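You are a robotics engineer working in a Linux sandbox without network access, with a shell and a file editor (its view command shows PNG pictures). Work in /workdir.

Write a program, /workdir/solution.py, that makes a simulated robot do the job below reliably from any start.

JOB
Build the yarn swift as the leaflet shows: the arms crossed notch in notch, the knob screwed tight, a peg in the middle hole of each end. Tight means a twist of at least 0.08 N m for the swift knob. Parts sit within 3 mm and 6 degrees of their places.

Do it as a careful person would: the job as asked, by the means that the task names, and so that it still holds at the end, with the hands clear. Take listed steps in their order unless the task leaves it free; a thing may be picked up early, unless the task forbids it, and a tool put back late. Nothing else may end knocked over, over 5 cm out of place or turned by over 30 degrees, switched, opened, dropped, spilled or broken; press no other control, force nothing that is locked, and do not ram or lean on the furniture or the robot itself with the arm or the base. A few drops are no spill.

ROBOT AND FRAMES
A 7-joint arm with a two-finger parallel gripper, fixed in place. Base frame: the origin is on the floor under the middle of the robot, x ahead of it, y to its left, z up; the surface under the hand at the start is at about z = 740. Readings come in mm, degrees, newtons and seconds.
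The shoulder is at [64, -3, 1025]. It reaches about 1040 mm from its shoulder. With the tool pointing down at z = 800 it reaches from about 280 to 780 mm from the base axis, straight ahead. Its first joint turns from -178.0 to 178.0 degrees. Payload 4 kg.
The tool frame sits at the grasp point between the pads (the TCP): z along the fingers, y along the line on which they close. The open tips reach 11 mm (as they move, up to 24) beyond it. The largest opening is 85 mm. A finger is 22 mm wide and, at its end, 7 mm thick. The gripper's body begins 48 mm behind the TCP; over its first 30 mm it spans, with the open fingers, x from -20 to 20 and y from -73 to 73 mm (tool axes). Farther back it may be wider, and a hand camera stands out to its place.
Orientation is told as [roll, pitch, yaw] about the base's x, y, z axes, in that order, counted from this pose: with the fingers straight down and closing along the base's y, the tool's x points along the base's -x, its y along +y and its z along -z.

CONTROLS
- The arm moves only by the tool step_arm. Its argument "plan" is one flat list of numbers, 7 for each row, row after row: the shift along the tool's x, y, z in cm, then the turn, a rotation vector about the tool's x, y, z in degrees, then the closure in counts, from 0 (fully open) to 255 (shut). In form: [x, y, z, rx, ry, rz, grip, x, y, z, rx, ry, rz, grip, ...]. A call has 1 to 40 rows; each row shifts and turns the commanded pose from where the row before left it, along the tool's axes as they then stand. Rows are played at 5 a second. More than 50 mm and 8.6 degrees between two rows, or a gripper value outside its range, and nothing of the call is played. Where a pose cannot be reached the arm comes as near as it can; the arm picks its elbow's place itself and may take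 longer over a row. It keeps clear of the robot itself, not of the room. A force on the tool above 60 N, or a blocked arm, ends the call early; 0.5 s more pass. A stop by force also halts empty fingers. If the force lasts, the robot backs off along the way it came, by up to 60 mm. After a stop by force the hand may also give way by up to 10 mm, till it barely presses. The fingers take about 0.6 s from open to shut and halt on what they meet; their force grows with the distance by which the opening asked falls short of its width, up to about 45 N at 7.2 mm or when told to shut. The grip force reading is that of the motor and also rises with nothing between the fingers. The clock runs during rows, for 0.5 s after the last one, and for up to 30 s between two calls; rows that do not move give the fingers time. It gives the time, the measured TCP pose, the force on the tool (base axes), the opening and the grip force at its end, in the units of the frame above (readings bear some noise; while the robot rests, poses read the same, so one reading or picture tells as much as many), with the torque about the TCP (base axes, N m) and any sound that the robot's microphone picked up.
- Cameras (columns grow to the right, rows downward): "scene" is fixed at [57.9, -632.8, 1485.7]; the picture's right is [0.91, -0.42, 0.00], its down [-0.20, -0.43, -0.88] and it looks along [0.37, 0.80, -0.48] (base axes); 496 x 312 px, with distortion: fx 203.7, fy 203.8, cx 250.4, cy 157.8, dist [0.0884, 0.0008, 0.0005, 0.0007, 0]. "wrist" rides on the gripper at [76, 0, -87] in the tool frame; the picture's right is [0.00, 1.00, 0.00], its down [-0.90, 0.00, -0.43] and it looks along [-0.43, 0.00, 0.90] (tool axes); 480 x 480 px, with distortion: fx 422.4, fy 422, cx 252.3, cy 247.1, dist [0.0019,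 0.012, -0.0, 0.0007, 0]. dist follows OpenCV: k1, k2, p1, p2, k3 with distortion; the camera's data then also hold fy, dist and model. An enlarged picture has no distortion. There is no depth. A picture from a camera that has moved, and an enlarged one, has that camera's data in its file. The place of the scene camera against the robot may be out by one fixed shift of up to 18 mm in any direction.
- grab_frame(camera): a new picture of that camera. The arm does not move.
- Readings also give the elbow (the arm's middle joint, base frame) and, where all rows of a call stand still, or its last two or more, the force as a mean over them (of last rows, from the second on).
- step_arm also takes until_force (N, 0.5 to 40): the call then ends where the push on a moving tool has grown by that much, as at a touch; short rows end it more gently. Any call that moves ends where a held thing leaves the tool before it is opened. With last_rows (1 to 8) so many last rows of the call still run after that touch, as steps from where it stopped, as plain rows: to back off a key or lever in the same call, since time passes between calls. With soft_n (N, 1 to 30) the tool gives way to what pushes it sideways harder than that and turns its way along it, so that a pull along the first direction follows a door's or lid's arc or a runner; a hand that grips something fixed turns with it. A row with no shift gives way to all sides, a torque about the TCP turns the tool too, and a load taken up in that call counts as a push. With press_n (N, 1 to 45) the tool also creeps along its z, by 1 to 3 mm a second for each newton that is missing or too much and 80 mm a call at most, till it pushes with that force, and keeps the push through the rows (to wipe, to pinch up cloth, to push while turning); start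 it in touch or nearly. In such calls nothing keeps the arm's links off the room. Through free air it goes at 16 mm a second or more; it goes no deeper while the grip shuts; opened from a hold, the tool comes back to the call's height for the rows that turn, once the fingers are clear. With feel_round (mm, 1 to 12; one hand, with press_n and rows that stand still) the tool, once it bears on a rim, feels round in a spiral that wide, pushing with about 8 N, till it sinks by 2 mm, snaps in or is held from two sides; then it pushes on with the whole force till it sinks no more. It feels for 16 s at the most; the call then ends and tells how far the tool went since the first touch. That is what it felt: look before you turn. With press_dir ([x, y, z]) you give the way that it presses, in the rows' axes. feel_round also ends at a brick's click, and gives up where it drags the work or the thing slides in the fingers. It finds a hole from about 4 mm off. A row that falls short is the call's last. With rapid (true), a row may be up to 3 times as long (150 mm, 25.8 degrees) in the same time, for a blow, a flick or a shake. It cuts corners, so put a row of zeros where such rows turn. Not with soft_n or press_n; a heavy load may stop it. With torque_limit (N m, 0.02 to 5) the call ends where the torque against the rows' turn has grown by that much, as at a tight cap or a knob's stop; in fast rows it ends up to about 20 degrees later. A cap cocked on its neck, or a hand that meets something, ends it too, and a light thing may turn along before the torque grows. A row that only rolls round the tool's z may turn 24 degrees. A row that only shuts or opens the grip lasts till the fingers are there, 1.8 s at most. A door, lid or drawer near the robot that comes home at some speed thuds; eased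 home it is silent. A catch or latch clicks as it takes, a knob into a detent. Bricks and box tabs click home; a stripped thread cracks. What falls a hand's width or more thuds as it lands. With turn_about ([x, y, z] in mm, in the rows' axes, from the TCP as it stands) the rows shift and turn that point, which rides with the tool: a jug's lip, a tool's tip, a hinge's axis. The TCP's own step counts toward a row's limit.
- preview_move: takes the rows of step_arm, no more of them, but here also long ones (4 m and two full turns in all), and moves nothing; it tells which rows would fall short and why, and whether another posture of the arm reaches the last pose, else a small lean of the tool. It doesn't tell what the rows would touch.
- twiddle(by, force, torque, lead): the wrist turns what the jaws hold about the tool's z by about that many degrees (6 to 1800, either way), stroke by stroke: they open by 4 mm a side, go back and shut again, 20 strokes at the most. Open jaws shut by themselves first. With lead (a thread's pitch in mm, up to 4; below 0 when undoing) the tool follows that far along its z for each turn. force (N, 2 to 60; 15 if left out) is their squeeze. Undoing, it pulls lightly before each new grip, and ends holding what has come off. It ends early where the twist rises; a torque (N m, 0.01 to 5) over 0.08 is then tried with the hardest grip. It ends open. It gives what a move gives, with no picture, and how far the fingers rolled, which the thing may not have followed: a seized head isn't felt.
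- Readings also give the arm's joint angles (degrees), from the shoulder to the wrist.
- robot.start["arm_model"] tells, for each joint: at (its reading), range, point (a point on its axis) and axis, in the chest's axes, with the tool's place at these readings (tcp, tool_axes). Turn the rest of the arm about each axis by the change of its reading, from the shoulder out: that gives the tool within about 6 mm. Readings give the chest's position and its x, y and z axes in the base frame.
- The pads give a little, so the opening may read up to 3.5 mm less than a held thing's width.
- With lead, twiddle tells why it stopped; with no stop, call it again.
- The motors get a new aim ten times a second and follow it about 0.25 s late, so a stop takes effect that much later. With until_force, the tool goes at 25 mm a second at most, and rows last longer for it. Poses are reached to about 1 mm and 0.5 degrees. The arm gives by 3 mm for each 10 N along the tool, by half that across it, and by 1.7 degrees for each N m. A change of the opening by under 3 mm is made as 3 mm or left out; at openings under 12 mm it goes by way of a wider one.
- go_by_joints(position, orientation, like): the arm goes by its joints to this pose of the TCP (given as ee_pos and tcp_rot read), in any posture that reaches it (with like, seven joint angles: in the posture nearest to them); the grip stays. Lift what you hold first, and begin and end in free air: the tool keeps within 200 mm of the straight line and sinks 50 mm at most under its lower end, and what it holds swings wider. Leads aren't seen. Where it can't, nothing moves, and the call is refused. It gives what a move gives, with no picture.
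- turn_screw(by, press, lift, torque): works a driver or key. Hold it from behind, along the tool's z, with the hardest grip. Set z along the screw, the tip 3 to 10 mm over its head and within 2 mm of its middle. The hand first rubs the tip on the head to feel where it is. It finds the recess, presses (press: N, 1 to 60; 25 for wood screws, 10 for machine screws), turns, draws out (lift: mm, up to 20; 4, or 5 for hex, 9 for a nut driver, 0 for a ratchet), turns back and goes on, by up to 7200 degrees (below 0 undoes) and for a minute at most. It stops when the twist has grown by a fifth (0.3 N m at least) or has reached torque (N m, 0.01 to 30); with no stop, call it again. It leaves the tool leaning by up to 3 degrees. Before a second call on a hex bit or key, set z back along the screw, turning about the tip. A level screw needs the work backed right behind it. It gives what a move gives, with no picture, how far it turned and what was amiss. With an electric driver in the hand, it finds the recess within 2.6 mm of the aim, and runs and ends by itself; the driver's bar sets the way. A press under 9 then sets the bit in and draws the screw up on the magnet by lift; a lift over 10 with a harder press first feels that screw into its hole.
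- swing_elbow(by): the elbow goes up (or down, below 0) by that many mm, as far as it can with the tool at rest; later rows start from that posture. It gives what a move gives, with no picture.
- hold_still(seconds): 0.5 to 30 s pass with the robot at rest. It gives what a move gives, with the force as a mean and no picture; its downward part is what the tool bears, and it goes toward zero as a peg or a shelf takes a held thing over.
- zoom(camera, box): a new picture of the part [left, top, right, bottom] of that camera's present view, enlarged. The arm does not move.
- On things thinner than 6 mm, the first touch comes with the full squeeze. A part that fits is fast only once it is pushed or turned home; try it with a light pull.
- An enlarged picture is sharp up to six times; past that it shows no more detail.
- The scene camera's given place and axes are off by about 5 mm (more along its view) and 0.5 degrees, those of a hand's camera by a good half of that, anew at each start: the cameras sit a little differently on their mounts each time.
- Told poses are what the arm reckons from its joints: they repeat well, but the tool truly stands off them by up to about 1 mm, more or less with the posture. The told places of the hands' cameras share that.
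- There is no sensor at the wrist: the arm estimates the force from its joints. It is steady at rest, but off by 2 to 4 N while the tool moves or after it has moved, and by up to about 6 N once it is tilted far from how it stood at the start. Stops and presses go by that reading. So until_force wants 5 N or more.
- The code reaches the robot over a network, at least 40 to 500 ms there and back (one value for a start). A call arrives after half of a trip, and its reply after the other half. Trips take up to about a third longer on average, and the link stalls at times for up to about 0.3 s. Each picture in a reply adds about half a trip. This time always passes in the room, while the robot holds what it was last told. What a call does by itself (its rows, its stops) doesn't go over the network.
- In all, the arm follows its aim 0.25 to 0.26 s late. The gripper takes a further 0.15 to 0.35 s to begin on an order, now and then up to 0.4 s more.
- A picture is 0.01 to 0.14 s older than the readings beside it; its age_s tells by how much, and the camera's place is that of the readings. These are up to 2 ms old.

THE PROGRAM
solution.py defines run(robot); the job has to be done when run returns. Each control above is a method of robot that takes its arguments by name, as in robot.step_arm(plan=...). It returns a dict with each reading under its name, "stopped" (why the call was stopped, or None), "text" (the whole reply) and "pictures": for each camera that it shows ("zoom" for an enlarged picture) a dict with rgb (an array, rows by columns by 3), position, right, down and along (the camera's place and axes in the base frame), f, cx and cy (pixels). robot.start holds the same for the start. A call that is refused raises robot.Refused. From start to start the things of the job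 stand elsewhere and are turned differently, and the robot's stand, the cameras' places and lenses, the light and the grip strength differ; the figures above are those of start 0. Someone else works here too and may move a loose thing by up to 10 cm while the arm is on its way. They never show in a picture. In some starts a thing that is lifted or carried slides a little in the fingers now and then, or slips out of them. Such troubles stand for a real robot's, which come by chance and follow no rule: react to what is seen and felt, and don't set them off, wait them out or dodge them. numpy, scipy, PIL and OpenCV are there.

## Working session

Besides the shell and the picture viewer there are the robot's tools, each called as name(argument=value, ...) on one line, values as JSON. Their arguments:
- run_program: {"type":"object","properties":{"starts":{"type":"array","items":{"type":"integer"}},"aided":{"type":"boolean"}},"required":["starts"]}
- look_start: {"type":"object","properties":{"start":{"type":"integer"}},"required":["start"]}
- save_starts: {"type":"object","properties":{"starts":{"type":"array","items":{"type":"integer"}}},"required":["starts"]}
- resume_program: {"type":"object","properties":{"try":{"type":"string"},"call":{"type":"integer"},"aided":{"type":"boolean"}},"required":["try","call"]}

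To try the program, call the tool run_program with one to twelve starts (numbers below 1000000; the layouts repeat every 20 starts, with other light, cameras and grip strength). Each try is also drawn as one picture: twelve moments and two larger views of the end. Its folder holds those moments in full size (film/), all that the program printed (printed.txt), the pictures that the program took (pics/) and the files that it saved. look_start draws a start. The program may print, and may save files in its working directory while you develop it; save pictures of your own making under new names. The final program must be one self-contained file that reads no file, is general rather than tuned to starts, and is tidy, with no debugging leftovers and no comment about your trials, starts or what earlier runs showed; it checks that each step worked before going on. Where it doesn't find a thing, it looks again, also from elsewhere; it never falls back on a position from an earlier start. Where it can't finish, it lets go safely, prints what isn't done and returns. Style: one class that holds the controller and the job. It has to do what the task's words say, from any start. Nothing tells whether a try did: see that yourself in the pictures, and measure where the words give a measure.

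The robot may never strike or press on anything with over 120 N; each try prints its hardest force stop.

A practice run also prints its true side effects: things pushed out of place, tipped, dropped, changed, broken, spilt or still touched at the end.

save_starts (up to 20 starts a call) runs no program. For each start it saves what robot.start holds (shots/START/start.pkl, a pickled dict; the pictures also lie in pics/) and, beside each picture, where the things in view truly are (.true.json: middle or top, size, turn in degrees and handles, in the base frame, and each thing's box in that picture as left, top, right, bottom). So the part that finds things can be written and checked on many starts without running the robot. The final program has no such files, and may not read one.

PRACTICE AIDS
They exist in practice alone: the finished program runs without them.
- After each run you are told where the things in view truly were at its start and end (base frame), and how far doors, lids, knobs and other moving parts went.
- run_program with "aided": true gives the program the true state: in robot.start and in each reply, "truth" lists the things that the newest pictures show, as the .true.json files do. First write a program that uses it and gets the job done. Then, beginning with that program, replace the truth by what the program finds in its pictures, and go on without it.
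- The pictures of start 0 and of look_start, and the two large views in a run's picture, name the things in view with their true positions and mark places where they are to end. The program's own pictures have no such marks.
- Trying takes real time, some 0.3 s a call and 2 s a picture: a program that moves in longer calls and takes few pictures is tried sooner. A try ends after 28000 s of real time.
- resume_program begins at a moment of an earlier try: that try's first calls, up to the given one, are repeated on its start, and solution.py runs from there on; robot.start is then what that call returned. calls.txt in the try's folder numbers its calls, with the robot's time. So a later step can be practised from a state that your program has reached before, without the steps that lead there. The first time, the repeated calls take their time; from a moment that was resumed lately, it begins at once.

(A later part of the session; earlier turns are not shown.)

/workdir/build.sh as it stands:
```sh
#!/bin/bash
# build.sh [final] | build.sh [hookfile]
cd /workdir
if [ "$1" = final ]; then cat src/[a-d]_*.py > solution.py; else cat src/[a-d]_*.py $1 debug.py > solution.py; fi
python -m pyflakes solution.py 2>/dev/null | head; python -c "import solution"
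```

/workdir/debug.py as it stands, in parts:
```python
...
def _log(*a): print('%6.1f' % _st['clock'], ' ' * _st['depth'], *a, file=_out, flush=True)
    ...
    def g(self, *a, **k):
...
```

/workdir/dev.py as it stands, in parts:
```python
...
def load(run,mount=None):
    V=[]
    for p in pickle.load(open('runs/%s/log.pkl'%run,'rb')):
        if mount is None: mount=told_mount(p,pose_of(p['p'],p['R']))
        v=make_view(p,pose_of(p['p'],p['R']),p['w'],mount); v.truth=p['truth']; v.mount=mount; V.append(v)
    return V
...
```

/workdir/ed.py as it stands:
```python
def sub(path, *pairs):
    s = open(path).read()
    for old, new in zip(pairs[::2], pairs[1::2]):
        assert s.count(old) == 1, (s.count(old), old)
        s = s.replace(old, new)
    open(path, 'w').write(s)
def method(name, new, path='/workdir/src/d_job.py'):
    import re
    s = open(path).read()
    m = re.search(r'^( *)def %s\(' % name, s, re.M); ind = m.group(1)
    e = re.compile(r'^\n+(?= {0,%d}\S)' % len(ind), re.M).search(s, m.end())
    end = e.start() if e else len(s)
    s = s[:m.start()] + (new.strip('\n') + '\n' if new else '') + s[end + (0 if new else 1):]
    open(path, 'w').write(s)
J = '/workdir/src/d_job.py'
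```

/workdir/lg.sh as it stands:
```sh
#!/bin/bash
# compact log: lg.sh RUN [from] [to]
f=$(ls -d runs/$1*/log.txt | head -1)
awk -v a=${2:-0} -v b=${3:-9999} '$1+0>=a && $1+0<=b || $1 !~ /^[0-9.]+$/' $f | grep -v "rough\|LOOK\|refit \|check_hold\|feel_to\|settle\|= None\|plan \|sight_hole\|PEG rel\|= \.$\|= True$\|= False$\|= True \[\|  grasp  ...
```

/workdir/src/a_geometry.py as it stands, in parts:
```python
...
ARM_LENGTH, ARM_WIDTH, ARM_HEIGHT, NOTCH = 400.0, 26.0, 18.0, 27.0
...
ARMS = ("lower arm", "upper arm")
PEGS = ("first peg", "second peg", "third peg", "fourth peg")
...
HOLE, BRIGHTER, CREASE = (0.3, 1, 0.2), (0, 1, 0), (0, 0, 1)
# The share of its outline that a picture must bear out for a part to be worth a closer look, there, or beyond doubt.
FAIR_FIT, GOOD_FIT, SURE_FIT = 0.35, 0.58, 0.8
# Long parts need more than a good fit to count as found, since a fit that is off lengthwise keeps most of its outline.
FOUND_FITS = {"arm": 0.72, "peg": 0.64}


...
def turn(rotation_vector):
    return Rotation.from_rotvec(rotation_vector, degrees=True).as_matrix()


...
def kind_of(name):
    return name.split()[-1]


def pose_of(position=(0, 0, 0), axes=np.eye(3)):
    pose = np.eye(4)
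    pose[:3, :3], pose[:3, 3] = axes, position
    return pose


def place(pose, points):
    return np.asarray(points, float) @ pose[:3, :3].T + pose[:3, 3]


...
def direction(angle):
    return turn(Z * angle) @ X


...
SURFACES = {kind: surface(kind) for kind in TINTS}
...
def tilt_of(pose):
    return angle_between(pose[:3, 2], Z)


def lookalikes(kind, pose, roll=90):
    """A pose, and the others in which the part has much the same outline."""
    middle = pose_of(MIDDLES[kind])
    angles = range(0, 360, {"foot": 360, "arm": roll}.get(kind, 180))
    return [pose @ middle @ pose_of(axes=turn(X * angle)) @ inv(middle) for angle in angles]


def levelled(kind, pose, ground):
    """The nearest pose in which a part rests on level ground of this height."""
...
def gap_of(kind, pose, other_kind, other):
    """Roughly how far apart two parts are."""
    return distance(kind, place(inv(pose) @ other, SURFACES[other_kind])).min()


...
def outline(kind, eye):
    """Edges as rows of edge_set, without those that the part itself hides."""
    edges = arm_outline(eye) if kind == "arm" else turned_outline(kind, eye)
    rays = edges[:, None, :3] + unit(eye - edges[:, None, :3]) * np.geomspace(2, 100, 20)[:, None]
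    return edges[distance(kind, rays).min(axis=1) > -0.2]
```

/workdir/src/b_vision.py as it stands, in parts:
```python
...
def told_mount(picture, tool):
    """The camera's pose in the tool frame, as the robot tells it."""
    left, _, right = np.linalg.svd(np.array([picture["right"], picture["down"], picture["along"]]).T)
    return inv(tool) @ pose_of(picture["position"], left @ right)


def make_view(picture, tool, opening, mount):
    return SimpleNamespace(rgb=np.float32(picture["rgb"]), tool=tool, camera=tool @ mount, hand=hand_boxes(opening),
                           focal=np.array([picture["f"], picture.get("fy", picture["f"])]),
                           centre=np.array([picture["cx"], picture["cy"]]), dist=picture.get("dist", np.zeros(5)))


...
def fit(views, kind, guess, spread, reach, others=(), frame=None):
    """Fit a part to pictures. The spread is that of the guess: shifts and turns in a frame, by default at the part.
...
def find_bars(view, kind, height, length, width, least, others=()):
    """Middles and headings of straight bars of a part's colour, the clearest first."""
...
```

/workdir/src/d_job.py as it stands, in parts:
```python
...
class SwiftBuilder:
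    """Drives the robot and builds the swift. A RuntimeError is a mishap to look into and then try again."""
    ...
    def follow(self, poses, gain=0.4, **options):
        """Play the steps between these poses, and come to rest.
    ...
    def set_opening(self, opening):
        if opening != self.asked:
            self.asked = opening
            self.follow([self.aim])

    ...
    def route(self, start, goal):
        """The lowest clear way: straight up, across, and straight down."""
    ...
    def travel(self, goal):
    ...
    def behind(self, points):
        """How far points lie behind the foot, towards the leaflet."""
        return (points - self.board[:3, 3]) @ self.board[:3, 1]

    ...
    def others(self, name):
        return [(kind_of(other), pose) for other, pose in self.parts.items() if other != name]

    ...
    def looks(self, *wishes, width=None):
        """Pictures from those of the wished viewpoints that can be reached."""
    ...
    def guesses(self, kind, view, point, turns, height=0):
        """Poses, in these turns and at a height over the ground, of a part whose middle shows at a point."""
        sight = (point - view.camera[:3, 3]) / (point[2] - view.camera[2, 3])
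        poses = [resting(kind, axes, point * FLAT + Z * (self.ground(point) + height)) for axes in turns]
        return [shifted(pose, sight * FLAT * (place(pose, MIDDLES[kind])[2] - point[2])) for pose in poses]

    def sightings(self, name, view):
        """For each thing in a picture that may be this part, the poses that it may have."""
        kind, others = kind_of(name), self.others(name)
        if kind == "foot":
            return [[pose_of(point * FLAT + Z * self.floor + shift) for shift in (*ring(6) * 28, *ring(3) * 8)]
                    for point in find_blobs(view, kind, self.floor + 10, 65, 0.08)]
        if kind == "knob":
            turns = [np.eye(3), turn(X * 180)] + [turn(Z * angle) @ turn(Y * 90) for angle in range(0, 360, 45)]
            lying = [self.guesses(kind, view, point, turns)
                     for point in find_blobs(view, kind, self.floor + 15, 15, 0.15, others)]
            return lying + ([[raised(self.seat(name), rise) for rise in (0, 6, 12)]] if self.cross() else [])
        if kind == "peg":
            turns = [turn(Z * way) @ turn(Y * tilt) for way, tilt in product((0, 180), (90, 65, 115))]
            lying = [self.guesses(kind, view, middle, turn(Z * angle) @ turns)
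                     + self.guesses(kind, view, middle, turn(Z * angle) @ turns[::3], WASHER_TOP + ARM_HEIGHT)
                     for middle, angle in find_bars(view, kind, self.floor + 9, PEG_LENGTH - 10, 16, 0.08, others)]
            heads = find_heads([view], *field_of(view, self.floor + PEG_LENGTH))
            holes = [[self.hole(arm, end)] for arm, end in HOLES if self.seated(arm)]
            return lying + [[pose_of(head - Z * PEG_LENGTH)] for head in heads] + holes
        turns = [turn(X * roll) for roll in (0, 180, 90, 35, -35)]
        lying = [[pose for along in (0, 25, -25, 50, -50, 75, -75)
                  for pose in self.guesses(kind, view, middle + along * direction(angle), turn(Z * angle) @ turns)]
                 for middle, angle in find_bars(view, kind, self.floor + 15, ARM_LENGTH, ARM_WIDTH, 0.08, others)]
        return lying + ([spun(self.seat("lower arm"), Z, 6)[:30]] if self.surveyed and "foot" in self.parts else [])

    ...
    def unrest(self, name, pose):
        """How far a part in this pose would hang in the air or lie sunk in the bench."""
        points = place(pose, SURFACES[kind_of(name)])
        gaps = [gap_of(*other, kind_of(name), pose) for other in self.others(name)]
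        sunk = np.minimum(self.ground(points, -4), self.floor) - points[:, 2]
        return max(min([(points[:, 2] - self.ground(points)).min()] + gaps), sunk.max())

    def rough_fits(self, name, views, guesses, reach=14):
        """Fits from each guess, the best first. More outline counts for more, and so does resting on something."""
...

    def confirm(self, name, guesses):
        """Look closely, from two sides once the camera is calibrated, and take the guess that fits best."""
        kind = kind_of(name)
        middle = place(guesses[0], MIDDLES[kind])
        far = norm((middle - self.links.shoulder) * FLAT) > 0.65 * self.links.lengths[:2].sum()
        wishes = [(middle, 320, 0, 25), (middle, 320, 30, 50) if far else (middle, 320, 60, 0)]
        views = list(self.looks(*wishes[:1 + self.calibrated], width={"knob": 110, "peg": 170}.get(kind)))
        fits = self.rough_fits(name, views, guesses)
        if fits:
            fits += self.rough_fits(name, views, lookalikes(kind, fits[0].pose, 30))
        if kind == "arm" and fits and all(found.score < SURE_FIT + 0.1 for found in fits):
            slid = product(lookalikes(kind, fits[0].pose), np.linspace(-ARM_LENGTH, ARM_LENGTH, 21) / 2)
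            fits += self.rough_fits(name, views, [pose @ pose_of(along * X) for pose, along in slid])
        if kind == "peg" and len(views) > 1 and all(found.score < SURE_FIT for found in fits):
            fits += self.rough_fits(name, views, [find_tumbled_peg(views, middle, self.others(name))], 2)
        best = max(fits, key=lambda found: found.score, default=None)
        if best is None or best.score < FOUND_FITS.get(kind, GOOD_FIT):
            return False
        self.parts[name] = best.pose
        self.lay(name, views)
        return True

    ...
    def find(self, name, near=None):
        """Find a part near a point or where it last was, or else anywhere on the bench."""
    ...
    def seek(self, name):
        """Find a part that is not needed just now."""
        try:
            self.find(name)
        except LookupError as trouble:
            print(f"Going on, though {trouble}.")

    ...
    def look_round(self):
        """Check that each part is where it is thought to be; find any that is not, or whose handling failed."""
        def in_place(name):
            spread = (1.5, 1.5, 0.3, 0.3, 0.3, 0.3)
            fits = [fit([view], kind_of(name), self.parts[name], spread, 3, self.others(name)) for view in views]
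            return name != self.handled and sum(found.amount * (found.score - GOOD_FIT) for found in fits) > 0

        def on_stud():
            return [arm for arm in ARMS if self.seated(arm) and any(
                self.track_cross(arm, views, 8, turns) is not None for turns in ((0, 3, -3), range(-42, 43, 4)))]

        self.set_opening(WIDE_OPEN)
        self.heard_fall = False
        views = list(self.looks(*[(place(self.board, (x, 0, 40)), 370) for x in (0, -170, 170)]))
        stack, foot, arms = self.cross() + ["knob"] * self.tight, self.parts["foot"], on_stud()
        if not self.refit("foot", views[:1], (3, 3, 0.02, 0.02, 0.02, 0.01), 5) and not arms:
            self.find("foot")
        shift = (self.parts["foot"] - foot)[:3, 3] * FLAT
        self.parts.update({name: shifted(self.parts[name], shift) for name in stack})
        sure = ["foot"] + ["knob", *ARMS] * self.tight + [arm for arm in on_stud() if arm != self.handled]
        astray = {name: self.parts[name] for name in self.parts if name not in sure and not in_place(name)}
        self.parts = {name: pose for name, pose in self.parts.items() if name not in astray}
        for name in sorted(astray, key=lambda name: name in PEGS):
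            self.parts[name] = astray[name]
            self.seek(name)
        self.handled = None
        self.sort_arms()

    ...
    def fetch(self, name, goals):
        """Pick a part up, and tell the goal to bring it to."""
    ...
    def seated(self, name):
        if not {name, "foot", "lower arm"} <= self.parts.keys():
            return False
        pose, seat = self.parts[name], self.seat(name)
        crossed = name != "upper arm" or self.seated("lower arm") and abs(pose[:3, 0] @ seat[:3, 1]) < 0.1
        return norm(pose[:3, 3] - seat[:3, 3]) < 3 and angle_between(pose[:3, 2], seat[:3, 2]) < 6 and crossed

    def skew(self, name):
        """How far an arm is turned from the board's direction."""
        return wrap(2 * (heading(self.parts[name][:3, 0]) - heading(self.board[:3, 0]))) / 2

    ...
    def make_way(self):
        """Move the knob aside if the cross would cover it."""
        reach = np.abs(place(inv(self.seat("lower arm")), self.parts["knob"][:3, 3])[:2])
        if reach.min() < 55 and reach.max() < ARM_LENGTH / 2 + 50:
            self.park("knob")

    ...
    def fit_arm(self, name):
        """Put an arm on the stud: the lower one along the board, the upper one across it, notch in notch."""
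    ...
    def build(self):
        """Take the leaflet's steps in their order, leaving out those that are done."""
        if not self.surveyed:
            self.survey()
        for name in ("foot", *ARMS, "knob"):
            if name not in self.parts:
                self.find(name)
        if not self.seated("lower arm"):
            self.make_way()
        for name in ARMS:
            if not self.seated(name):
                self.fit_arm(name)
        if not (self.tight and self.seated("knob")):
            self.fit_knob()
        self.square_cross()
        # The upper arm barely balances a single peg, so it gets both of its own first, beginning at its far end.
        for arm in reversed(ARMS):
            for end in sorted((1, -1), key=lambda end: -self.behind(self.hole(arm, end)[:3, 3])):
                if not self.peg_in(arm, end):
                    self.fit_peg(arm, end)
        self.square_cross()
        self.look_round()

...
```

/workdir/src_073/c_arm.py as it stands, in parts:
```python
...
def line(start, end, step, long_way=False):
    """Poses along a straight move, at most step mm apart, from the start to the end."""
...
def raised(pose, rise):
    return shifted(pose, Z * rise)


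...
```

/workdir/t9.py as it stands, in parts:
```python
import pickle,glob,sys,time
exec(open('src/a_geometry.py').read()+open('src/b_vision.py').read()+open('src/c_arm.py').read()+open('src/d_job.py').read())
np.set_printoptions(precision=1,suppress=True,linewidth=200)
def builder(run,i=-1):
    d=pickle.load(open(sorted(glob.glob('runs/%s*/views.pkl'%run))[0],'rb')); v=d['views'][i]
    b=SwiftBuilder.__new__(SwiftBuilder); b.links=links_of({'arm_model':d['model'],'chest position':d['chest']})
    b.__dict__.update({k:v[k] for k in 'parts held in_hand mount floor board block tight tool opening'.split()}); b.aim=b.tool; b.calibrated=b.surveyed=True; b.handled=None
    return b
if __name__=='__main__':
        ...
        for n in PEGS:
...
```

```bash
cd /workdir; ./lg.sh 078 100 330 | head -30; cat > v217.py <<'EOF'
import cv2, numpy as np, glob, sys
run=sys.argv[1]; t0,t1,n=map(float,sys.argv[2:5])
calls=[l.split() for l in open(run+'/calls.txt')]
T=[float(c[1]) for c in calls if c[3] in('grab_frame','zoom')]
F=[f for f in sorted(glob.glob(run+'/pics/*.png'),key=lambda f:int(f.split('/')[-1].split('_')[0])) if '/000_' not in f]
print(len(T),len(F))
S=[(t,f) for t,f in zip(T,F) if t0<=t<=t1]; S=[S[int(i)] for i in np.linspace(0,len(S)-1,min(int(n),len(S)))]
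ims=[]
for t,f in S:
    im=cv2.resize(cv2.imread(f),(270,270),interpolation=cv2.INTER_AREA); cv2.putText(im,'%.0f'%t,(5,20),0,0.7,(0,255,255),2); ims.append(im)
while len(ims)%7: ims.append(ims[0]*0)
cv2.imwrite('v/t1.png',np.vstack([np.hstack(ims[k:k+7]) for k in range(0,len(ims),7)]))
EOF
python v217.py runs/075_start217 110 760 42
```

```text
 105.4 = True sc 0.85 n 120 [792.35 43.92 749.28] [ 0. 0. 57.3] h-0.2 err [-0.7 -1.1 0.3] tilt 0 yaw -39.0
 105.4 = True sc 0.85 n 120 [792.35 43.92 749.28] [ 0. 0. 57.3] h-0.2 err [-0.7 -1.1 0.3] tilt 0 yaw -39.0
 105.4 fit_arm lower arm
 113.8 = True sc 0.76 n 106 [430.72 161.8 758.26] [-0.03 0.03 57.3 ] h135.0 err [-0.3 -0.2 0.3] tilt 0 yaw -45.0
 117.6 = True sc 0.78 n 49 [430.43 162.19 758.33] [-0.01 0.02 57.3 ] h135.0 err [-0.6 0.2 0.3] tilt 0 yaw -45.0
 128.3 STOP stopped in row 7: the held thing left the tool None [408.4, 184.8, 806.0] [-0.3, -0.6, 0.5] 
 128.3 let_go
 137.6 look_round
 147.2 = True sc 0.93 n 176 [550.76 281.72 749.28] [ 0. -0. 57.3] h-0.0 err [-0.2 -0.3 0.3] tilt 0 yaw -45.0
 147.2 find lower arm
 173.1 = True sc 0.93 n 284 [430.21 162. 758.28] [-0.01 0.01 57.3 ] h134.9 err [0.2 0. 0.3] tilt 0 yaw -45.0
 173.1 = True sc 0.93 n 284 [430.21 162. 758.28] [-0.01 0.01 57.3 ] h134.9 err [0.2 0. 0.3] tilt 0 yaw -45.0
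 173.1 fit_arm lower arm
 183.7 = True sc 0.75 n 110 [429.85 161.95 758.26] [-0.02 0.03 57.3 ] h134.9 err [-0.2 -0.1 0.3] tilt 0 yaw -45.0
 187.6 = True sc 0.78 n 50 [429.95 161.82 758.33] [ 0.01 0.02 57.3 ] h134.8 err [-0.1 -0.2 0.3] tilt 0 yaw -45.0
 194.1 in hand [31.46 -0.04 22.94] [ 0.37 -0.12 -57.3 ] sc 0.90 w 25.9 err [0.3 0. 0.4] tilt 0 yaw -45.0
 198.1 in hand [31.23 0.1 26.57] [ 4.48 -0.16 -57.12] sc 0.93 w 25.9 err [ 0.4 -0.8 1.2] tilt 3 yaw -45.0
 198.1 = True sc 0.81 n 152 [550.67 282.39 749.28] [-0. -0. 57.3] h-0.0 err [-0.3 0.4 0.3] tilt 0 yaw -45.0
 209.8 release
 215.2 = True sc 0.63 n 80 [551.55 282.14 799.76] [-0.22 0.37 57.3 ] h134.6 err [ 0.5 -0.9 1.8] tilt 0 yaw -45.0
 215.2 = True sc 0.81 n 78 [551.12 282.41 798.29] [ 0. -0. 57.3] h134.6 err [ 0.1 -0.6 0.3] tilt 0 yaw -45.0
 215.2 fit_arm upper arm
 218.4 = True sc 0.72 n 102 [470.82 202.37 758.28] [ 0.01 -0.01 -57.3 ] h135.0 err [-0.2 0.4 0.3] tilt 180 yaw -45.0
 222.3 = True sc 0.64 n 52 [470.89 202.16 758.3 ] [ 0. 0. -57.3] h135.0 err [-0.1 0.2 0.3] tilt 180 yaw -45.0
 228.9 in hand [32.11 0.15 17.01] [-0.08 0.11 57.3 ] sc 0.86 w 25.9 err [-0.2 -0.3 0.6] tilt 180 yaw -45.0
 236.7 in hand [31.95 0.14 20.61] [-4. 0.11 57.16] sc 0.85 w 25.9 err [-0.4 -0.5 0.2] tilt 177 yaw 44.0
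 236.7 = True sc 0.87 n 56 [550.83 282.31 749.28] [ 0. -0. 57.3] h-0.0 err [-0.2 0.3 0.3] tilt 0 yaw -45.0
 236.7 = True sc 0.35 n 56 [551.02 282.75 798.29] [ 0. -0. 57.3] h134.6 err [ 0. -0.3 0.3] tilt 0 yaw -45.0
 248.6 release
 253.7 = True sc 0.80 n 74 [551.34 283.03 799.48] [ 0.09 -0.02 -57.3 ] h-135.2 err [0.3 0. 1.5] tilt 180 yaw 45.0
359 359
```

View /workdir/v/t1.png

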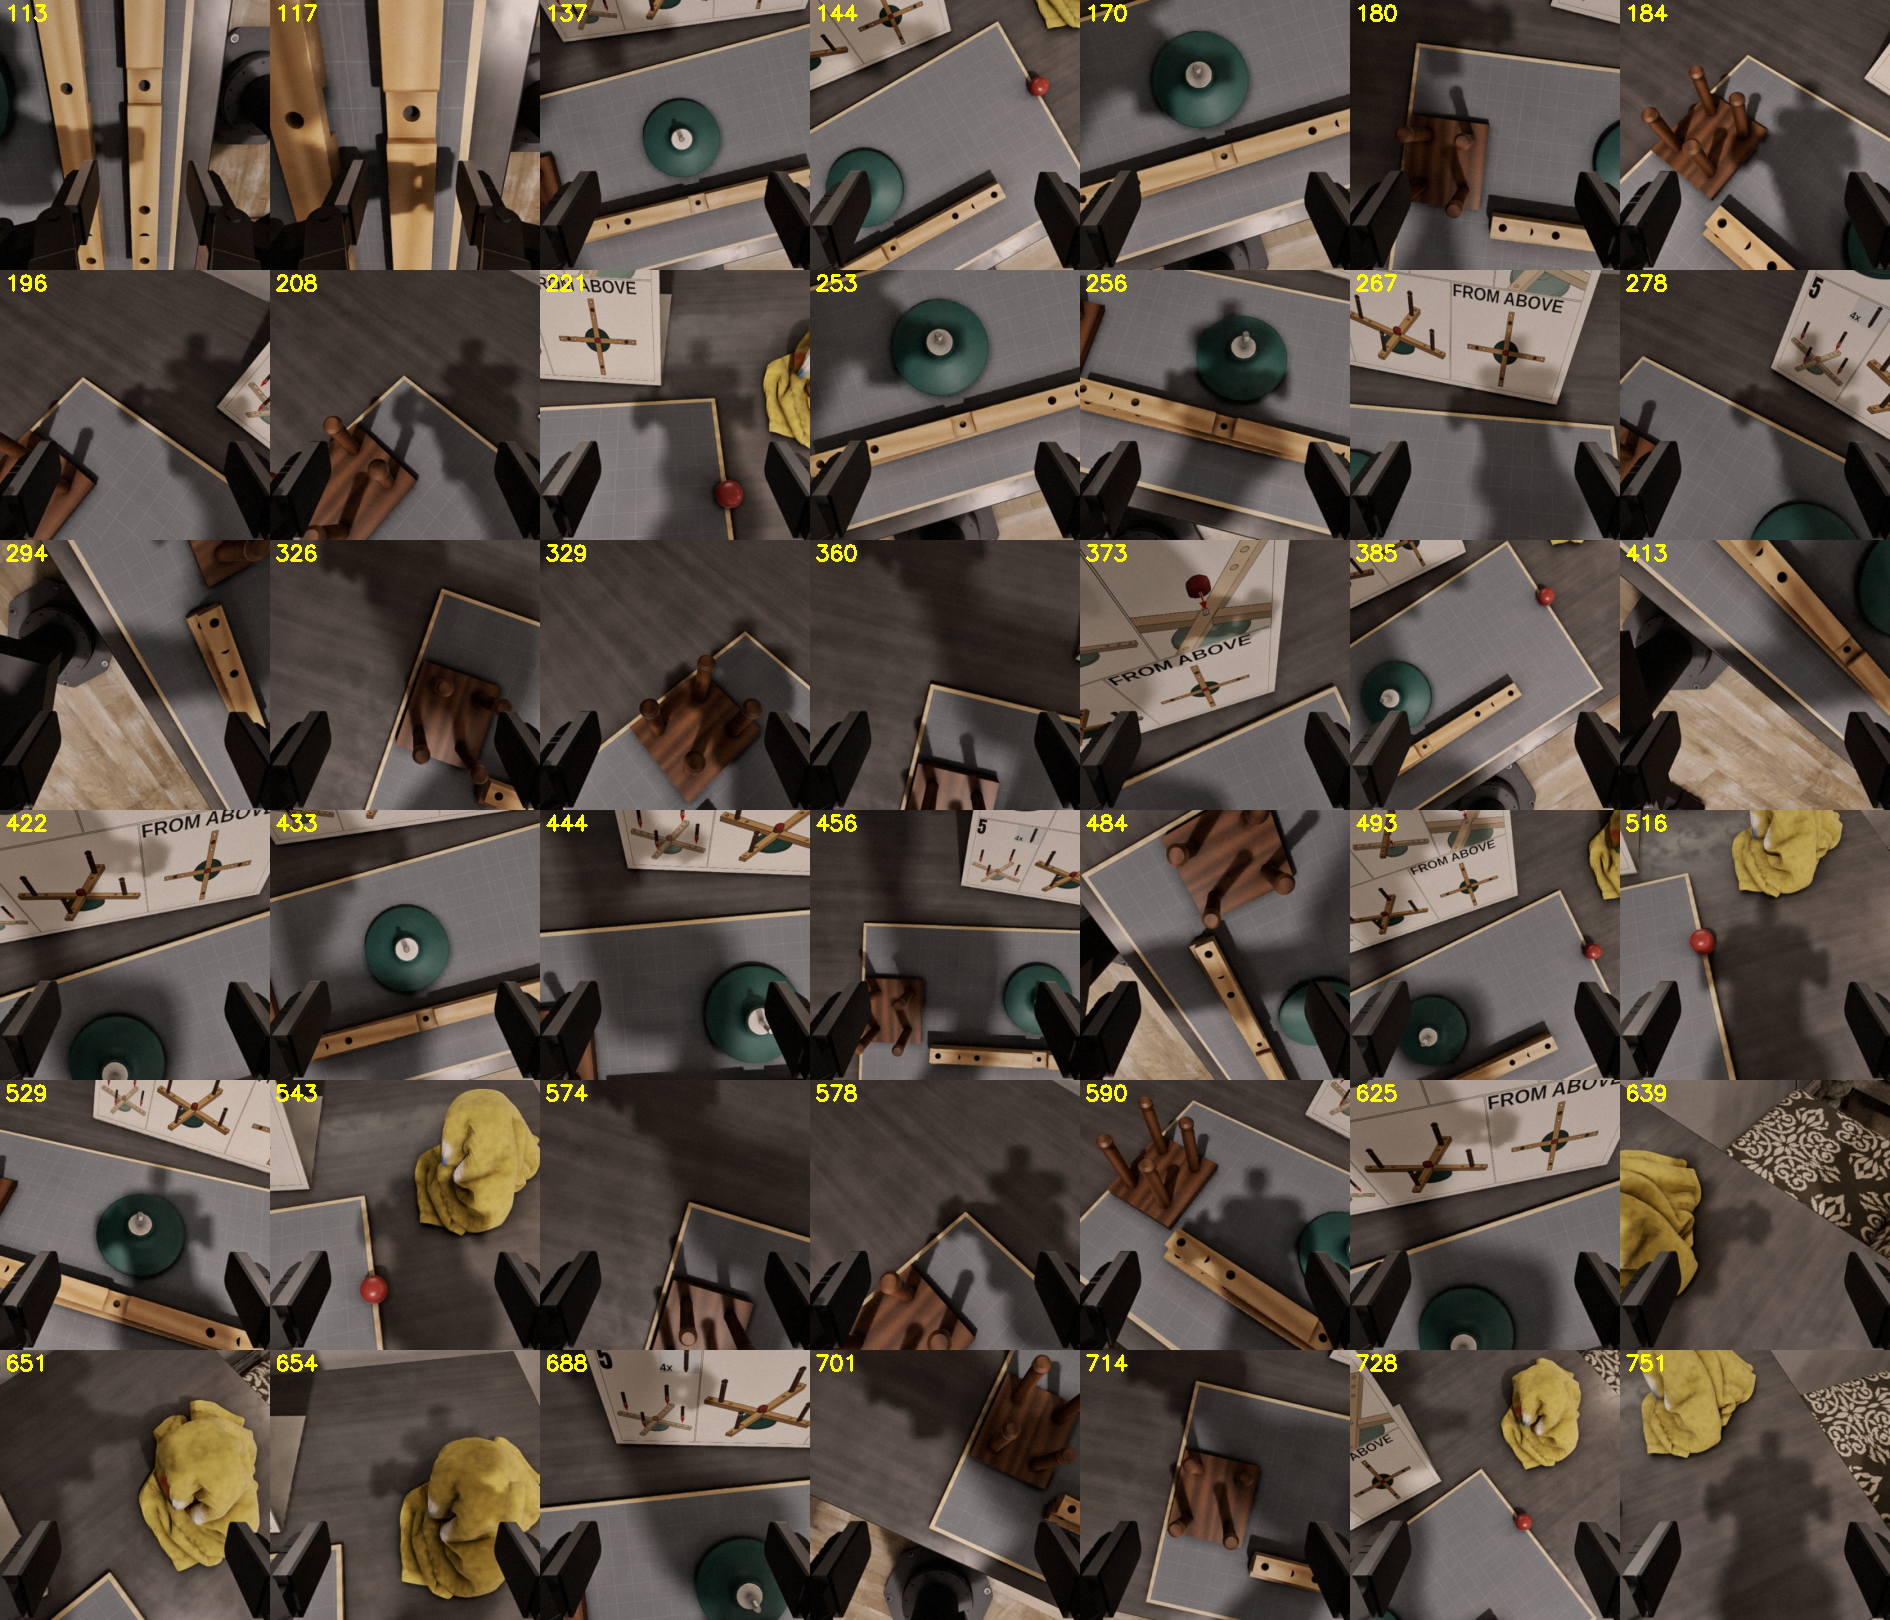

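```bash
cd /workdir; cat runs/075_start217/pics/000_wrist.json | head -c 600; cat > t16.py <<'EOF'
from t9 import *
import json
def final_views(run, b, ref):
    calls=[l.split() for l in open(run+'/calls.txt')]
    T=[float(c[1]) for c in calls if c[3] in('grab_frame','zoom')]
    F=[f for f in sorted(glob.glob(run+'/pics/*.png'),key=lambda f:int(f.split('/')[-1].split('_')[0])) if '/000_' not in f]
    told=pickle.load(open(glob.glob('runs/%s*/views.pkl'%ref)[0],'rb'))['views'][0]['mount']
    V={}
    for t,f in zip(T,F):
        j=json.load(open(f[:-3]+'json')); j['rgb']=cv2.imread(f)[:,:,::-1]
        if 'zoom' in f: continue
        cam=told_mount(j,np.eye(4)); V[round(t)]=make_view(j,cam@inv(told),85,b.mount)
    return V
if __name__=='__main__':
    b=builder('078',16); V=final_views('runs/075_start217',b,'078'); print([t for t in V if 130<t<300])
    up=b.parts['upper arm']; b.held=None; b.parts.pop('lower arm')
    look=[V[t] for t in V if 135<t<146]
    def ip(name):
        fits=[fit([v],'arm',b.parts[name],(1.5,1.5,.3,.3,.3,.3),3,b.others(name)) for v in look]
        return [(round(f.score,2),round(f.amount)) for f in fits]
    print('upper in place',ip('upper arm'))
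    for keep in (1,0):
        if not keep: b.parts.pop('upper arm')
        for t in [t for t in V if 146<t<175 or 250<t<260]:
            t0=time.time(); G=[b.rough_fits('lower arm',[V[t]],g) for g in b.sightings('lower arm',V[t])]
            print(keep,t,[(round(g[0].score,2),g[0].pose[:3,3],round(tilt_of(g[0].pose))) for g in G if g][:3],round(time.time()-t0))
    two=[V[253],V[256]]
    r=b.rough_fits('lower arm',two,lookalikes('arm',raised(up,18))); print([(round(f.score,2),round(f.amount),f.pose[:3,3],round(tilt_of(f.pose))) for f in r])
    b.parts['lower arm']=r[0].pose; b.parts['upper arm']=up; print(ip('upper arm'), ip('lower arm'))
    r=b.rough_fits('upper arm',two,lookalikes('arm',up)); print([(round(f.score,2),round(f.amount),f.pose[:3,3],round(tilt_of(f.pose))) for f in r])
EOF
python t16.py
```

```text
{"position": [362.3, 271.2, 1177.6], "right": [0.0005, 1.0, 0.0021], "down": [0.9026, -0.0013, 0.4304], "along": [0.4304, 0.0018, -0.9026], "f": 422.4, "cx": 252.3, "cy": 247.1, "fy": 422.0, "dist": [0.0019, 0.012, -0.0, 0.0007, 0], "model": "radial", "age_s": 0.039}[137, 140, 144, 148, 170, 173, 180, 184, 193, 196, 204, 208, 218, 221, 230, 253, 256, 263, 267, 275, 278, 289, 294]
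upper in place [(np.float64(0.3), 119), (np.float64(0.29), 75), (np.float64(0.29), 106)]
1 148 [(np.float64(0.42), array([509.9, 504. , 760.1]), 177), (np.float64(0.52), array([751.9, 275.2, 764.4]), 94), (np.float64(0.41), array([408.6, 551.8, 765.7]), 30)] 11
1 170 [(np.float64(0.38), array([418.7,  90.8, 751.8]), 94), (np.float64(0.34), array([543.3, 283.5, 799.9]), 1)] 4
1 173 [(np.float64(0.78), array([665.7, 349.4, 765.2]), 36), (np.float64(0.39), array([545.4, 280.7, 796. ]), 2)] 4
1 253 [(np.float64(0.35), array([388.1, 123.7, 757.9]), 40), (np.float64(0.33), array([543.5, 284.6, 800.9]), 2)] 5
1 256 [(np.float64(0.77), array([695.7, 320.2, 764.7]), 36), (np.float64(0.35), array([432.8, 368. , 765.8]), 31), (np.float64(0.31), array([660.2, 320.9, 757.6]), 172)] 11
0 148 [(np.float64(0.71), array([333.7, 333.2, 762.2]), 90), (np.float64(0.78), array([339.8, 378.5, 777.4]), 90), (np.float64(0.42), array([509.9, 504. , 760.1]), 177)] 11
0 170 [(np.float64(0.72), array([333.9, 333. , 762. ]), 91), (np.float64(0.44), array([429. , 275.3, 765.3]), 34), (np.float64(0.42), array([384. , 371.5, 765.2]), 34)] 11
0 173 [(np.float64(0.68), array([605.9,  80. , 762.1]), 90), (np.float64(0.37), array([571.6,  60.4, 764.6]), 38), (np.float64(0.48), array([629.9, 112. , 764.1]), 30)] 13
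0 253 [(np.float64(0.66), array([436.7, 231.2, 762.3]), 91), (np.float64(0.51), array([441.9, 246.7, 762.8]), 93), (np.float64(0.54), array([627.5, 110.5, 763.1]), 35)] 11
0 256 [(np.float64(0.55), array([488.5, 200.5, 762.7]), 90), (np.float64(0.46), array([561.3,  55.9, 764.2]), 39), (np.float64(0.45), array([634.7, 117.7, 758.8]), 3)] 11
[(np.float64(0.56), 208, array([472.1, 209.7, 774.7]), 1), (np.float64(0.48), 209, array([472. , 209.9, 774.9]), 179), (np.float64(0.29), 85, array([465.9, 202.4, 774.6]), 98), (np.float64(0.25), 89, array([465.1, 203.4, 775.8]), 82)]
[(np.float64(0.97), 18), (np.float64(0.96), 16), (np.float64(0.28), 10)] [(np.float64(0.79), 87), (np.float64(0.8), 75), (np.float64(0.93), 109)]
[(np.float64(0.87), 45, array([466.7, 204.8, 754. ]), 179), (np.float64(0.84), 45, array([466.7, 204.8, 754. ]), 1), (np.float64(0.81), 31, array([467. , 199.5, 757.7]), 92), (np.float64(0.75), 31, array([466.4, 200.2, 757.7]), 88)]
```

```bash
cd /workdir; cat > /tmp/e.py <<'EOF'
from ed import *
sub(J,
'''        turns = [turn(X * roll) for roll in (0, 180, 90, 35, -35)]
        lying = [[pose for along in (0, 25, -25, 50, -50, 75, -75)
                  for pose in self.guesses(kind, view, middle + along * direction(angle), turn(Z * angle) @ turns)]
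                 for middle, angle in find_bars(view, kind, self.floor + 15, ARM_LENGTH, ARM_WIDTH, 0.08, others)]
''','''        stances = [(0, 0), (180, 0), (90, 0), (35, 0), (-35, 0)] + [(0, ARM_HEIGHT)] * self.surveyed
        lying = [[pose for along, (roll, height) in product((0, 25, -25, 50, -50, 75, -75), stances)
                  for pose in self.guesses(kind, view, middle + along * direction(angle),
                                           [turn(Z * angle) @ turn(X * roll)], height)]
                 for middle, angle in find_bars(view, kind, self.floor + 15, ARM_LENGTH, ARM_WIDTH, 0.08, others)]
''',
'''        """How far a part in this pose would hang in the air or lie sunk in the bench."""
        points = place(pose, SURFACES[kind_of(name)])
        gaps = [gap_of(*other, kind_of(name), pose) for other in self.others(name)]
        sunk = np.minimum(self.ground(points, -4), self.floor) - points[:, 2]
        return max(min([(points[:, 2] - self.ground(points)).min()] + gaps), sunk.max())
''','''        """How far a part in this pose would hang in the air or lie sunk in the bench. A lost arm may lie under it."""
        points = place(pose, SURFACES[kind_of(name)])
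        height = (points[:, 2] - self.ground(points)).min()
        gaps = [gap_of(*other, kind_of(name), pose) for other in self.others(name)]
        gaps += [abs(height - ARM_HEIGHT) for arm in ARMS if arm != name and arm not in self.parts]
        sunk = np.minimum(self.ground(points, -4), self.floor) - points[:, 2]
        return max(min([height] + gaps), sunk.max())
''',
'''            slid = product(lookalikes(kind, fits[0].pose), np.linspace(-ARM_LENGTH, ARM_LENGTH, 21) / 2)
            fits += self.rough_fits(name, views, [pose @ pose_of(along * X) for pose, along in slid])
''','''            fits += self.rough_fits(name, views, self.slid_arms(fits[0].pose))
''',
'''    def confirm(self, name, guesses):
''','''    def slid_arms(self, pose):
        """The poses that an arm may have where a fit follows its long edges: lying or stacked, and anywhere along."""
        ground = self.ground(pose[:3, 3])
        stacked = [levelled("arm", flat, ground + ARM_HEIGHT) for flat in lookalikes("arm", pose)]
        stances = lookalikes("arm", pose) + [flat for flat in stacked if self.surveyed and abs(flat[2, 2]) > 0.7]
        return [stance @ pose_of(along * X) for stance, along in product(stances, range(-200, 201, 20))]

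    def confirm(self, name, guesses):
''',
'''        for name in sorted(astray, key=lambda name: name in PEGS):
            self.parts[name] = astray[name]
            self.seek(name)
''','''        for name in sorted(astray, key=lambda name: (name in PEGS, name != self.handled)):
            self.parts[name] = astray[name]
            if not in_place(name):
                self.seek(name)
''',
'''        for name in ("foot", *ARMS, "knob"):
            if name not in self.parts:
                self.find(name)
        if not self.seated("lower arm"):
            self.make_way()
        for name in ARMS:
            if not self.seated(name):
                self.fit_arm(name)
''','''        for name in ("foot", "knob", *ARMS):
            if name not in self.parts:
                self.find(name)
            if name in ARMS and not self.seated(name):
                self.make_way()
                self.fit_arm(name)
''')
EOF
PYTHONPATH=. python /tmp/e.py; python t16.py | tail -9; cat > h_armdrop.py <<'EOF'
LIMIT = 1500
import random as _rd
def HOOK(b):
    _rd.seed(int(b.robot.start['ee_pos'][0] * 10) + int(b.robot.start['pictures']['wrist']['rgb'].sum()))
    left = {'lower arm': 2, 'upper arm': 1}; travel = SwiftBuilder.travel; fetch = SwiftBuilder.fetch; armed = []
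    def _fetch(self, name, goals):
        r = fetch(self, name, goals); armed[:] = [name] * (left.get(name, 0) > 0); return r
    def _travel(self, goal):
        if not (armed and self.held): return travel(self, goal)
        name = armed.pop(); left[name] -= 1
        poses = self.route(self.aim, goal)
        if not poses: return travel(self, goal)
        top = max(p[2, 3] for p in poses); poses = [p for p in poses if p[2, 3] > top - 1]
        fine = line(poses[0], poses[-1], 2)
        if name == 'lower arm' and left[name] == 1 and 'upper arm' in self.parts:
            want = self.behind(self.parts['upper arm'][:3, 3]) + _rd.uniform(-10, 10)
            at = min(fine, key=lambda p: abs(self.behind((p @ self.in_hand)[:3, 3]) - want))
        else: at = _rd.choice(fine)
        self.follow(line(self.aim, poses[0], 16) + line(poses[0], at, 16))
        _log('DROP', name, place(inv(self.board), self.parts[name][:3, 3]), self.skew(name))
        self.held = None; self.set_opening(40); self.asked = 40
        raise RuntimeError('test drop')
    def _knob(self): raise SystemError('arms done')
    SwiftBuilder.travel, SwiftBuilder.fetch, SwiftBuilder.fit_knob = _travel, _fetch, _knob
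EOF
./build.sh h_armdrop.py
```

```text
1 256 [(np.float64(0.77), array([695.7, 320.2, 764.7]), 36), (np.float64(0.35), array([432.8, 368. , 765.8]), 31), (np.float64(0.31), array([660.2, 320.9, 757.6]), 172)] 18
0 148 [(np.float64(0.71), array([333.7, 333.2, 762.2]), 90), (np.float64(0.78), array([339.8, 378.5, 777.4]), 90), (np.float64(0.46), array([438.6, 565.9, 774.9]), 5)] 14
0 170 [(np.float64(0.72), array([333.9, 333. , 762. ]), 91), (np.float64(0.44), array([429. , 275.3, 765.3]), 34), (np.float64(0.42), array([384. , 371.5, 765.2]), 34)] 17
0 173 [(np.float64(0.68), array([605.9,  80. , 762.1]), 90), (np.float64(0.42), array([574. ,  63.2, 776.2]), 1), (np.float64(0.48), array([629.9, 112. , 764.1]), 30)] 18
0 253 [(np.float64(0.66), array([436.7, 231.2, 762.3]), 91), (np.float64(0.51), array([441.9, 246.7, 762.8]), 93), (np.float64(0.54), array([627.5, 110.5, 763.1]), 35)] 20
0 256 [(np.float64(0.55), array([488.5, 200.5, 762.7]), 90), (np.float64(0.46), array([561.3,  55.9, 764.2]), 39), (np.float64(0.46), array([632.6, 116.5, 775.4]), 8)] 20
[(np.float64(0.75), 208, array([472.1, 209.7, 774.7]), 1), (np.float64(0.67), 209, array([472. , 209.9, 774.9]), 179), (np.float64(0.29), 85, array([465.9, 202.4, 774.6]), 98), (np.float64(0.25), 89, array([465.1, 203.4, 775.8]), 82)]
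[(np.float64(0.97), 18), (np.float64(0.96), 16), (np.float64(0.28), 10)] [(np.float64(0.79), 87), (np.float64(0.8), 75), (np.float64(0.93), 109)]
[(np.float64(0.87), 45, array([466.7, 204.8, 754. ]), 179), (np.float64(0.84), 45, array([466.7, 204.8, 754. ]), 1), (np.float64(0.81), 31, array([467. , 199.5, 757.7]), 92), (np.float64(0.75), 31, array([466.4, 200.2, 757.7]), 88)]
```

```bash
cd /workdir; cat > /tmp/e.py <<'EOF'
from ed import *
A='/workdir/src/a_geometry.py'
sub(J,
'''        stances = [(0, 0), (180, 0), (90, 0), (35, 0), (-35, 0)] + [(0, ARM_HEIGHT)] * self.surveyed
        lying = [[pose for along, (roll, height) in product((0, 25, -25, 50, -50, 75, -75), stances)
                  for pose in self.guesses(kind, view, middle + along * direction(angle),
                                           [turn(Z * angle) @ turn(X * roll)], height)]
''','''        turns = [turn(X * roll) for roll in (0, 180, 90, 35, -35)]
        lying = [[pose for along in (0, 25, -25, 50, -50, 75, -75)
                  for pose in self.guesses(kind, view, middle + along * direction(angle), turn(Z * angle) @ turns)]
''',
'best.score < FOUND_FITS.get(kind, GOOD_FIT):','best.score < FOUND_FIT:')
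sub(A,'''# The share of its outline that a picture must bear out for a part to be worth a closer look, there, or beyond doubt.
FAIR_FIT, GOOD_FIT, SURE_FIT = 0.35, 0.58, 0.8
# Long parts need more than a good fit to count as found, since a fit that is off lengthwise keeps most of its outline.
FOUND_FITS = {"arm": 0.72, "peg": 0.64}
''','''# The share of its outline that pictures must bear out for a part to be worth a closer look, to be where it was
# expected, to count as found anywhere else, and to be beyond doubt.
FAIR_FIT, GOOD_FIT, FOUND_FIT, SURE_FIT = 0.35, 0.58, 0.64, 0.8
''')
EOF
PYTHONPATH=. python /tmp/e.py; cat > t17.py <<'EOF'
from t16 import *
b=builder('078',16); V=final_views('runs/075_start217',b,'078')
b.held=None; b.parts.pop('lower arm'); up=b.parts.pop('upper arm')
for sweep,two in ((148,(170,173)),(230,(253,256)),(148,(253,256))):
    G=[b.rough_fits('lower arm',[V[sweep]],g) for g in b.sightings('lower arm',V[sweep])]
    G=sorted(filter(None,G),key=lambda f:-f[0].score)
    for g in G[:2]:
        b.looks=lambda *a,**k:[V[t] for t in two]; t0=time.time()
        r=b.confirm('lower arm',[f.pose for f in g[:10]]); p=b.parts.pop('lower arm',np.eye(4))
        print(sweep,two,round(g[0].score,2),g[0].pose[:3,3],r,p[:3,3],round(tilt_of(p)),round(time.time()-t0))
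EOF
python t17.py
```

```text
148 (170, 173) 0.78 [339.8 378.5 777.4] False [0. 0. 0.] 0 20
148 (170, 173) 0.71 [333.7 333.2 762.2] True [472.  209.4 774.9] 1 24
230 (253, 256) 0.74 [347.3 370.6 762.5] False [0. 0. 0.] 0 19
230 (253, 256) 0.71 [333.8 333.5 762.3] True [216.7 480.  776.3] 178 17
148 (253, 256) 0.78 [339.8 378.5 777.4] False [0. 0. 0.] 0 20
148 (253, 256) 0.71 [333.7 333.2 762.2] True [262.5 426.7 775. ] 2 21
```

```bash
cd /workdir; cat > /tmp/e.py <<'EOF'
from ed import *
method('slid_arms','''
    def slide_arm(self, name, views, fits, point):
        """The fit of an arm through a point for which most outline speaks.

        A fit that is off lengthwise, or takes two stacked arms for one on its side, still follows the long edges.
        """
        def merit(found):
            return found.amount * (found.score - 0.45)

        best = max(fits, key=merit)
        if fits[0].score > FAIR_FIT and merit(best) < 40 * len(views):
            pose = best.pose @ pose_of(X * place(inv(best.pose), point))
            stances = lookalikes("arm", pose)[:2]
            flat = max(stances, key=lambda stance: abs(stance[2, 2]))
            stances += [levelled("arm", flat, self.ground(point) + ARM_HEIGHT)] * self.surveyed
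            slid = [stance @ pose_of(along * X) for stance, along in product(stances, range(-220, 221, 20))]
            best = max([best] + self.rough_fits(name, views, slid), key=merit)
            best = max([best] + self.rough_fits(name, views, lookalikes("arm", best.pose, 30)), key=merit)
        return best
''')
sub(J,'''        if kind == "arm" and fits and all(found.score < SURE_FIT + 0.1 for found in fits):
            fits += self.rough_fits(name, views, self.slid_arms(fits[0].pose))
''','''        if fits and kind == "arm":
            fits = [self.slide_arm(name, views, fits, middle)]
''')
EOF
PYTHONPATH=. python /tmp/e.py; python t17.py
```

```text
148 (170, 173) 0.78 [339.8 378.5 777.4] False [0. 0. 0.] 0 12
148 (170, 173) 0.71 [333.7 333.2 762.2] False [0. 0. 0.] 0 12
230 (253, 256) 0.74 [347.3 370.6 762.5] False [0. 0. 0.] 0 17
230 (253, 256) 0.71 [333.8 333.5 762.3] True [472.1 209.7 774.7] 1 19
148 (253, 256) 0.78 [339.8 378.5 777.4] False [0. 0. 0.] 0 17
148 (253, 256) 0.71 [333.7 333.2 762.2] True [472.1 209.7 774.7] 1 18
```

```bash
cd /workdir; cat > t17b.py <<'EOF'
from t16 import *
import t9
b=builder('078',16); V=final_views('runs/075_start217',b,'078')
b.held=None; b.parts.pop('lower arm'); up=b.parts.pop('upper arm')
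G=[b.rough_fits('lower arm',[V[148]],g) for g in b.sightings('lower arm',V[148])]
G=sorted(filter(None,G),key=lambda f:-f[0].score)
rf=b.rough_fits
def r(*a):
    F=rf(*a); print(len(a[2]),[(float(round(f.score,2)),round(f.amount),place(inv(b.board),f.pose[:3,3]).round().tolist(),round(tilt_of(f.pose))) for f in F[:5]]); return F
b.rough_fits=r
b.looks=lambda *a,**k:[V[170],V[173]]
print(b.confirm('lower arm',[f.pose for f in G[1][:10]]))
t=pose_of([472.1,209.7,775],up[:3,:3]@turn(X*180)); r('lower arm',b.looks(),[t])
EOF
python t17b.py
```

```text
10 [(0.38, 156, [-190.0, -113.0, 14.0], 32), (0.3, 61, [-135.0, -118.0, 12.0], 93), (0.3, 114, [-236.0, -104.0, 16.0], 24), (0.28, 39, [-190.0, -118.0, 14.0], 94), (0.28, 159, [-190.0, -118.0, 8.0], 1)]
12 [(0.46, 42, [-190.0, -117.0, 15.0], 94), (0.46, 43, [-190.0, -117.0, 15.0], 86), (0.38, 149, [-191.0, -114.0, 16.0], 62), (0.37, 155, [-190.0, -111.0, 15.0], 34), (0.36, 166, [-190.0, -102.0, 19.0], 178)]
69 [(0.43, 70, [-6.0, -117.0, 17.0], 93), (0.38, 69, [-80.0, -118.0, 14.0], 94), (0.37, 183, [-4.0, -110.0, 30.0], 177), (0.35, 66, [-111.0, -117.0, 14.0], 94), (0.35, 46, [-223.0, -117.0, 15.0], 97)]
12 [(0.41, 142, [-190.0, -111.0, 17.0], 54), (0.4, 144, [-190.0, -112.0, 13.0], 147), (0.39, 144, [-190.0, -112.0, 16.0], 126), (0.38, 156, [-190.0, -113.0, 14.0], 32), (0.32, 149, [-190.0, -115.0, 14.0], 119)]
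False
1 [(0.78, 196, [-4.0, -107.0, 26.0], 1)]
```

```bash
cd /workdir; cat > /tmp/e.py <<'EOF'
from ed import *
method('slide_arm','''
    def slide_arm(self, name, views, fits, point):
        """The fit of an arm through a point for which most outline speaks.

        A fit that is off lengthwise, or takes two stacked arms for one on its side, still follows the long edges.
        """
        def merit(found):
            return found.amount * (found.score - 0.45)

        best = max(fits, key=lambda found: found.score)
        if best.score > FAIR_FIT and merit(best) < 40 * len(views):
            stances = lookalikes("arm", best.pose @ pose_of(X * place(inv(best.pose), point)))[:2]
            flat = max(stances, key=lambda stance: abs(stance[2, 2]))
            stacked = levelled("arm", flat, self.ground(point) + ARM_HEIGHT)
            stances += [stacked @ pose_of(aside * Y) for aside in (7, -7) if self.surveyed]
            slid = [stance @ pose_of(along * X) for stance, along in product(stances, range(-220, 221, 20))]
            for found in self.rough_fits(name, views, slid)[:3]:
                fits = fits + [found] + self.rough_fits(name, views, lookalikes("arm", found.pose, 60))
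        return max(fits, key=merit)
''')
EOF
PYTHONPATH=. python /tmp/e.py; python t17b.py;  python t17.py
```

```text
10 [(0.38, 156, [-190.0, -113.0, 14.0], 32), (0.3, 61, [-135.0, -118.0, 12.0], 93), (0.3, 114, [-236.0, -104.0, 16.0], 24), (0.28, 39, [-190.0, -118.0, 14.0], 94), (0.28, 159, [-190.0, -118.0, 8.0], 1)]
12 [(0.46, 42, [-190.0, -117.0, 15.0], 94), (0.46, 43, [-190.0, -117.0, 15.0], 86), (0.38, 149, [-191.0, -114.0, 16.0], 62), (0.37, 155, [-190.0, -111.0, 15.0], 34), (0.36, 166, [-190.0, -102.0, 19.0], 178)]
92 [(0.65, 191, [-4.0, -107.0, 26.0], 178), (0.62, 58, [-306.0, -101.0, 29.0], 178), (0.57, 60, [-294.0, -103.0, 29.0], 174), (0.43, 70, [-6.0, -117.0, 17.0], 93), (0.41, 173, [5.0, -109.0, 38.0], 174)]
6 [(0.78, 196, [-4.0, -107.0, 26.0], 2), (0.66, 191, [-4.0, -107.0, 26.0], 178), (0.38, 173, [-4.0, -115.0, 29.0], 128), (0.31, 178, [-4.0, -109.0, 27.0], 53), (0.24, 178, [-4.0, -109.0, 27.0], 51)]
6 [(0.69, 56, [-306.0, -100.0, 30.0], 178), (0.69, 56, [-306.0, -100.0, 30.0], 2), (0.29, 52, [-307.0, -101.0, 30.0], 61), (0.29, 52, [-307.0, -101.0, 30.0], 119), (0.24, 54, [-307.0, -110.0, 31.0], 125)]
6 [(0.63, 65, [-294.0, -103.0, 29.0], 7), (0.63, 65, [-294.0, -103.0, 29.0], 173), (0.28, 47, [-293.0, -106.0, 29.0], 122), (0.28, 47, [-293.0, -106.0, 29.0], 58), (0.07, 33, [-298.0, -109.0, 32.0], 61)]
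True
1 [(0.78, 196, [-4.0, -107.0, 26.0], 1)]
148 (170, 173) 0.78 [339.8 378.5 777.4] False [0. 0. 0.] 0 18
148 (170, 173) 0.71 [333.7 333.2 762.2] True [472.  209.4 774.9] 2 21
230 (253, 256) 0.74 [347.3 370.6 762.5] False [0. 0. 0.] 0 23
230 (253, 256) 0.71 [333.8 333.5 762.3] True [262.5 426.7 774.8] 178 21
148 (253, 256) 0.78 [339.8 378.5 777.4] False [0. 0. 0.] 0 23
148 (253, 256) 0.71 [333.7 333.2 762.2] True [262.5 426.7 774.8] 2 23
```

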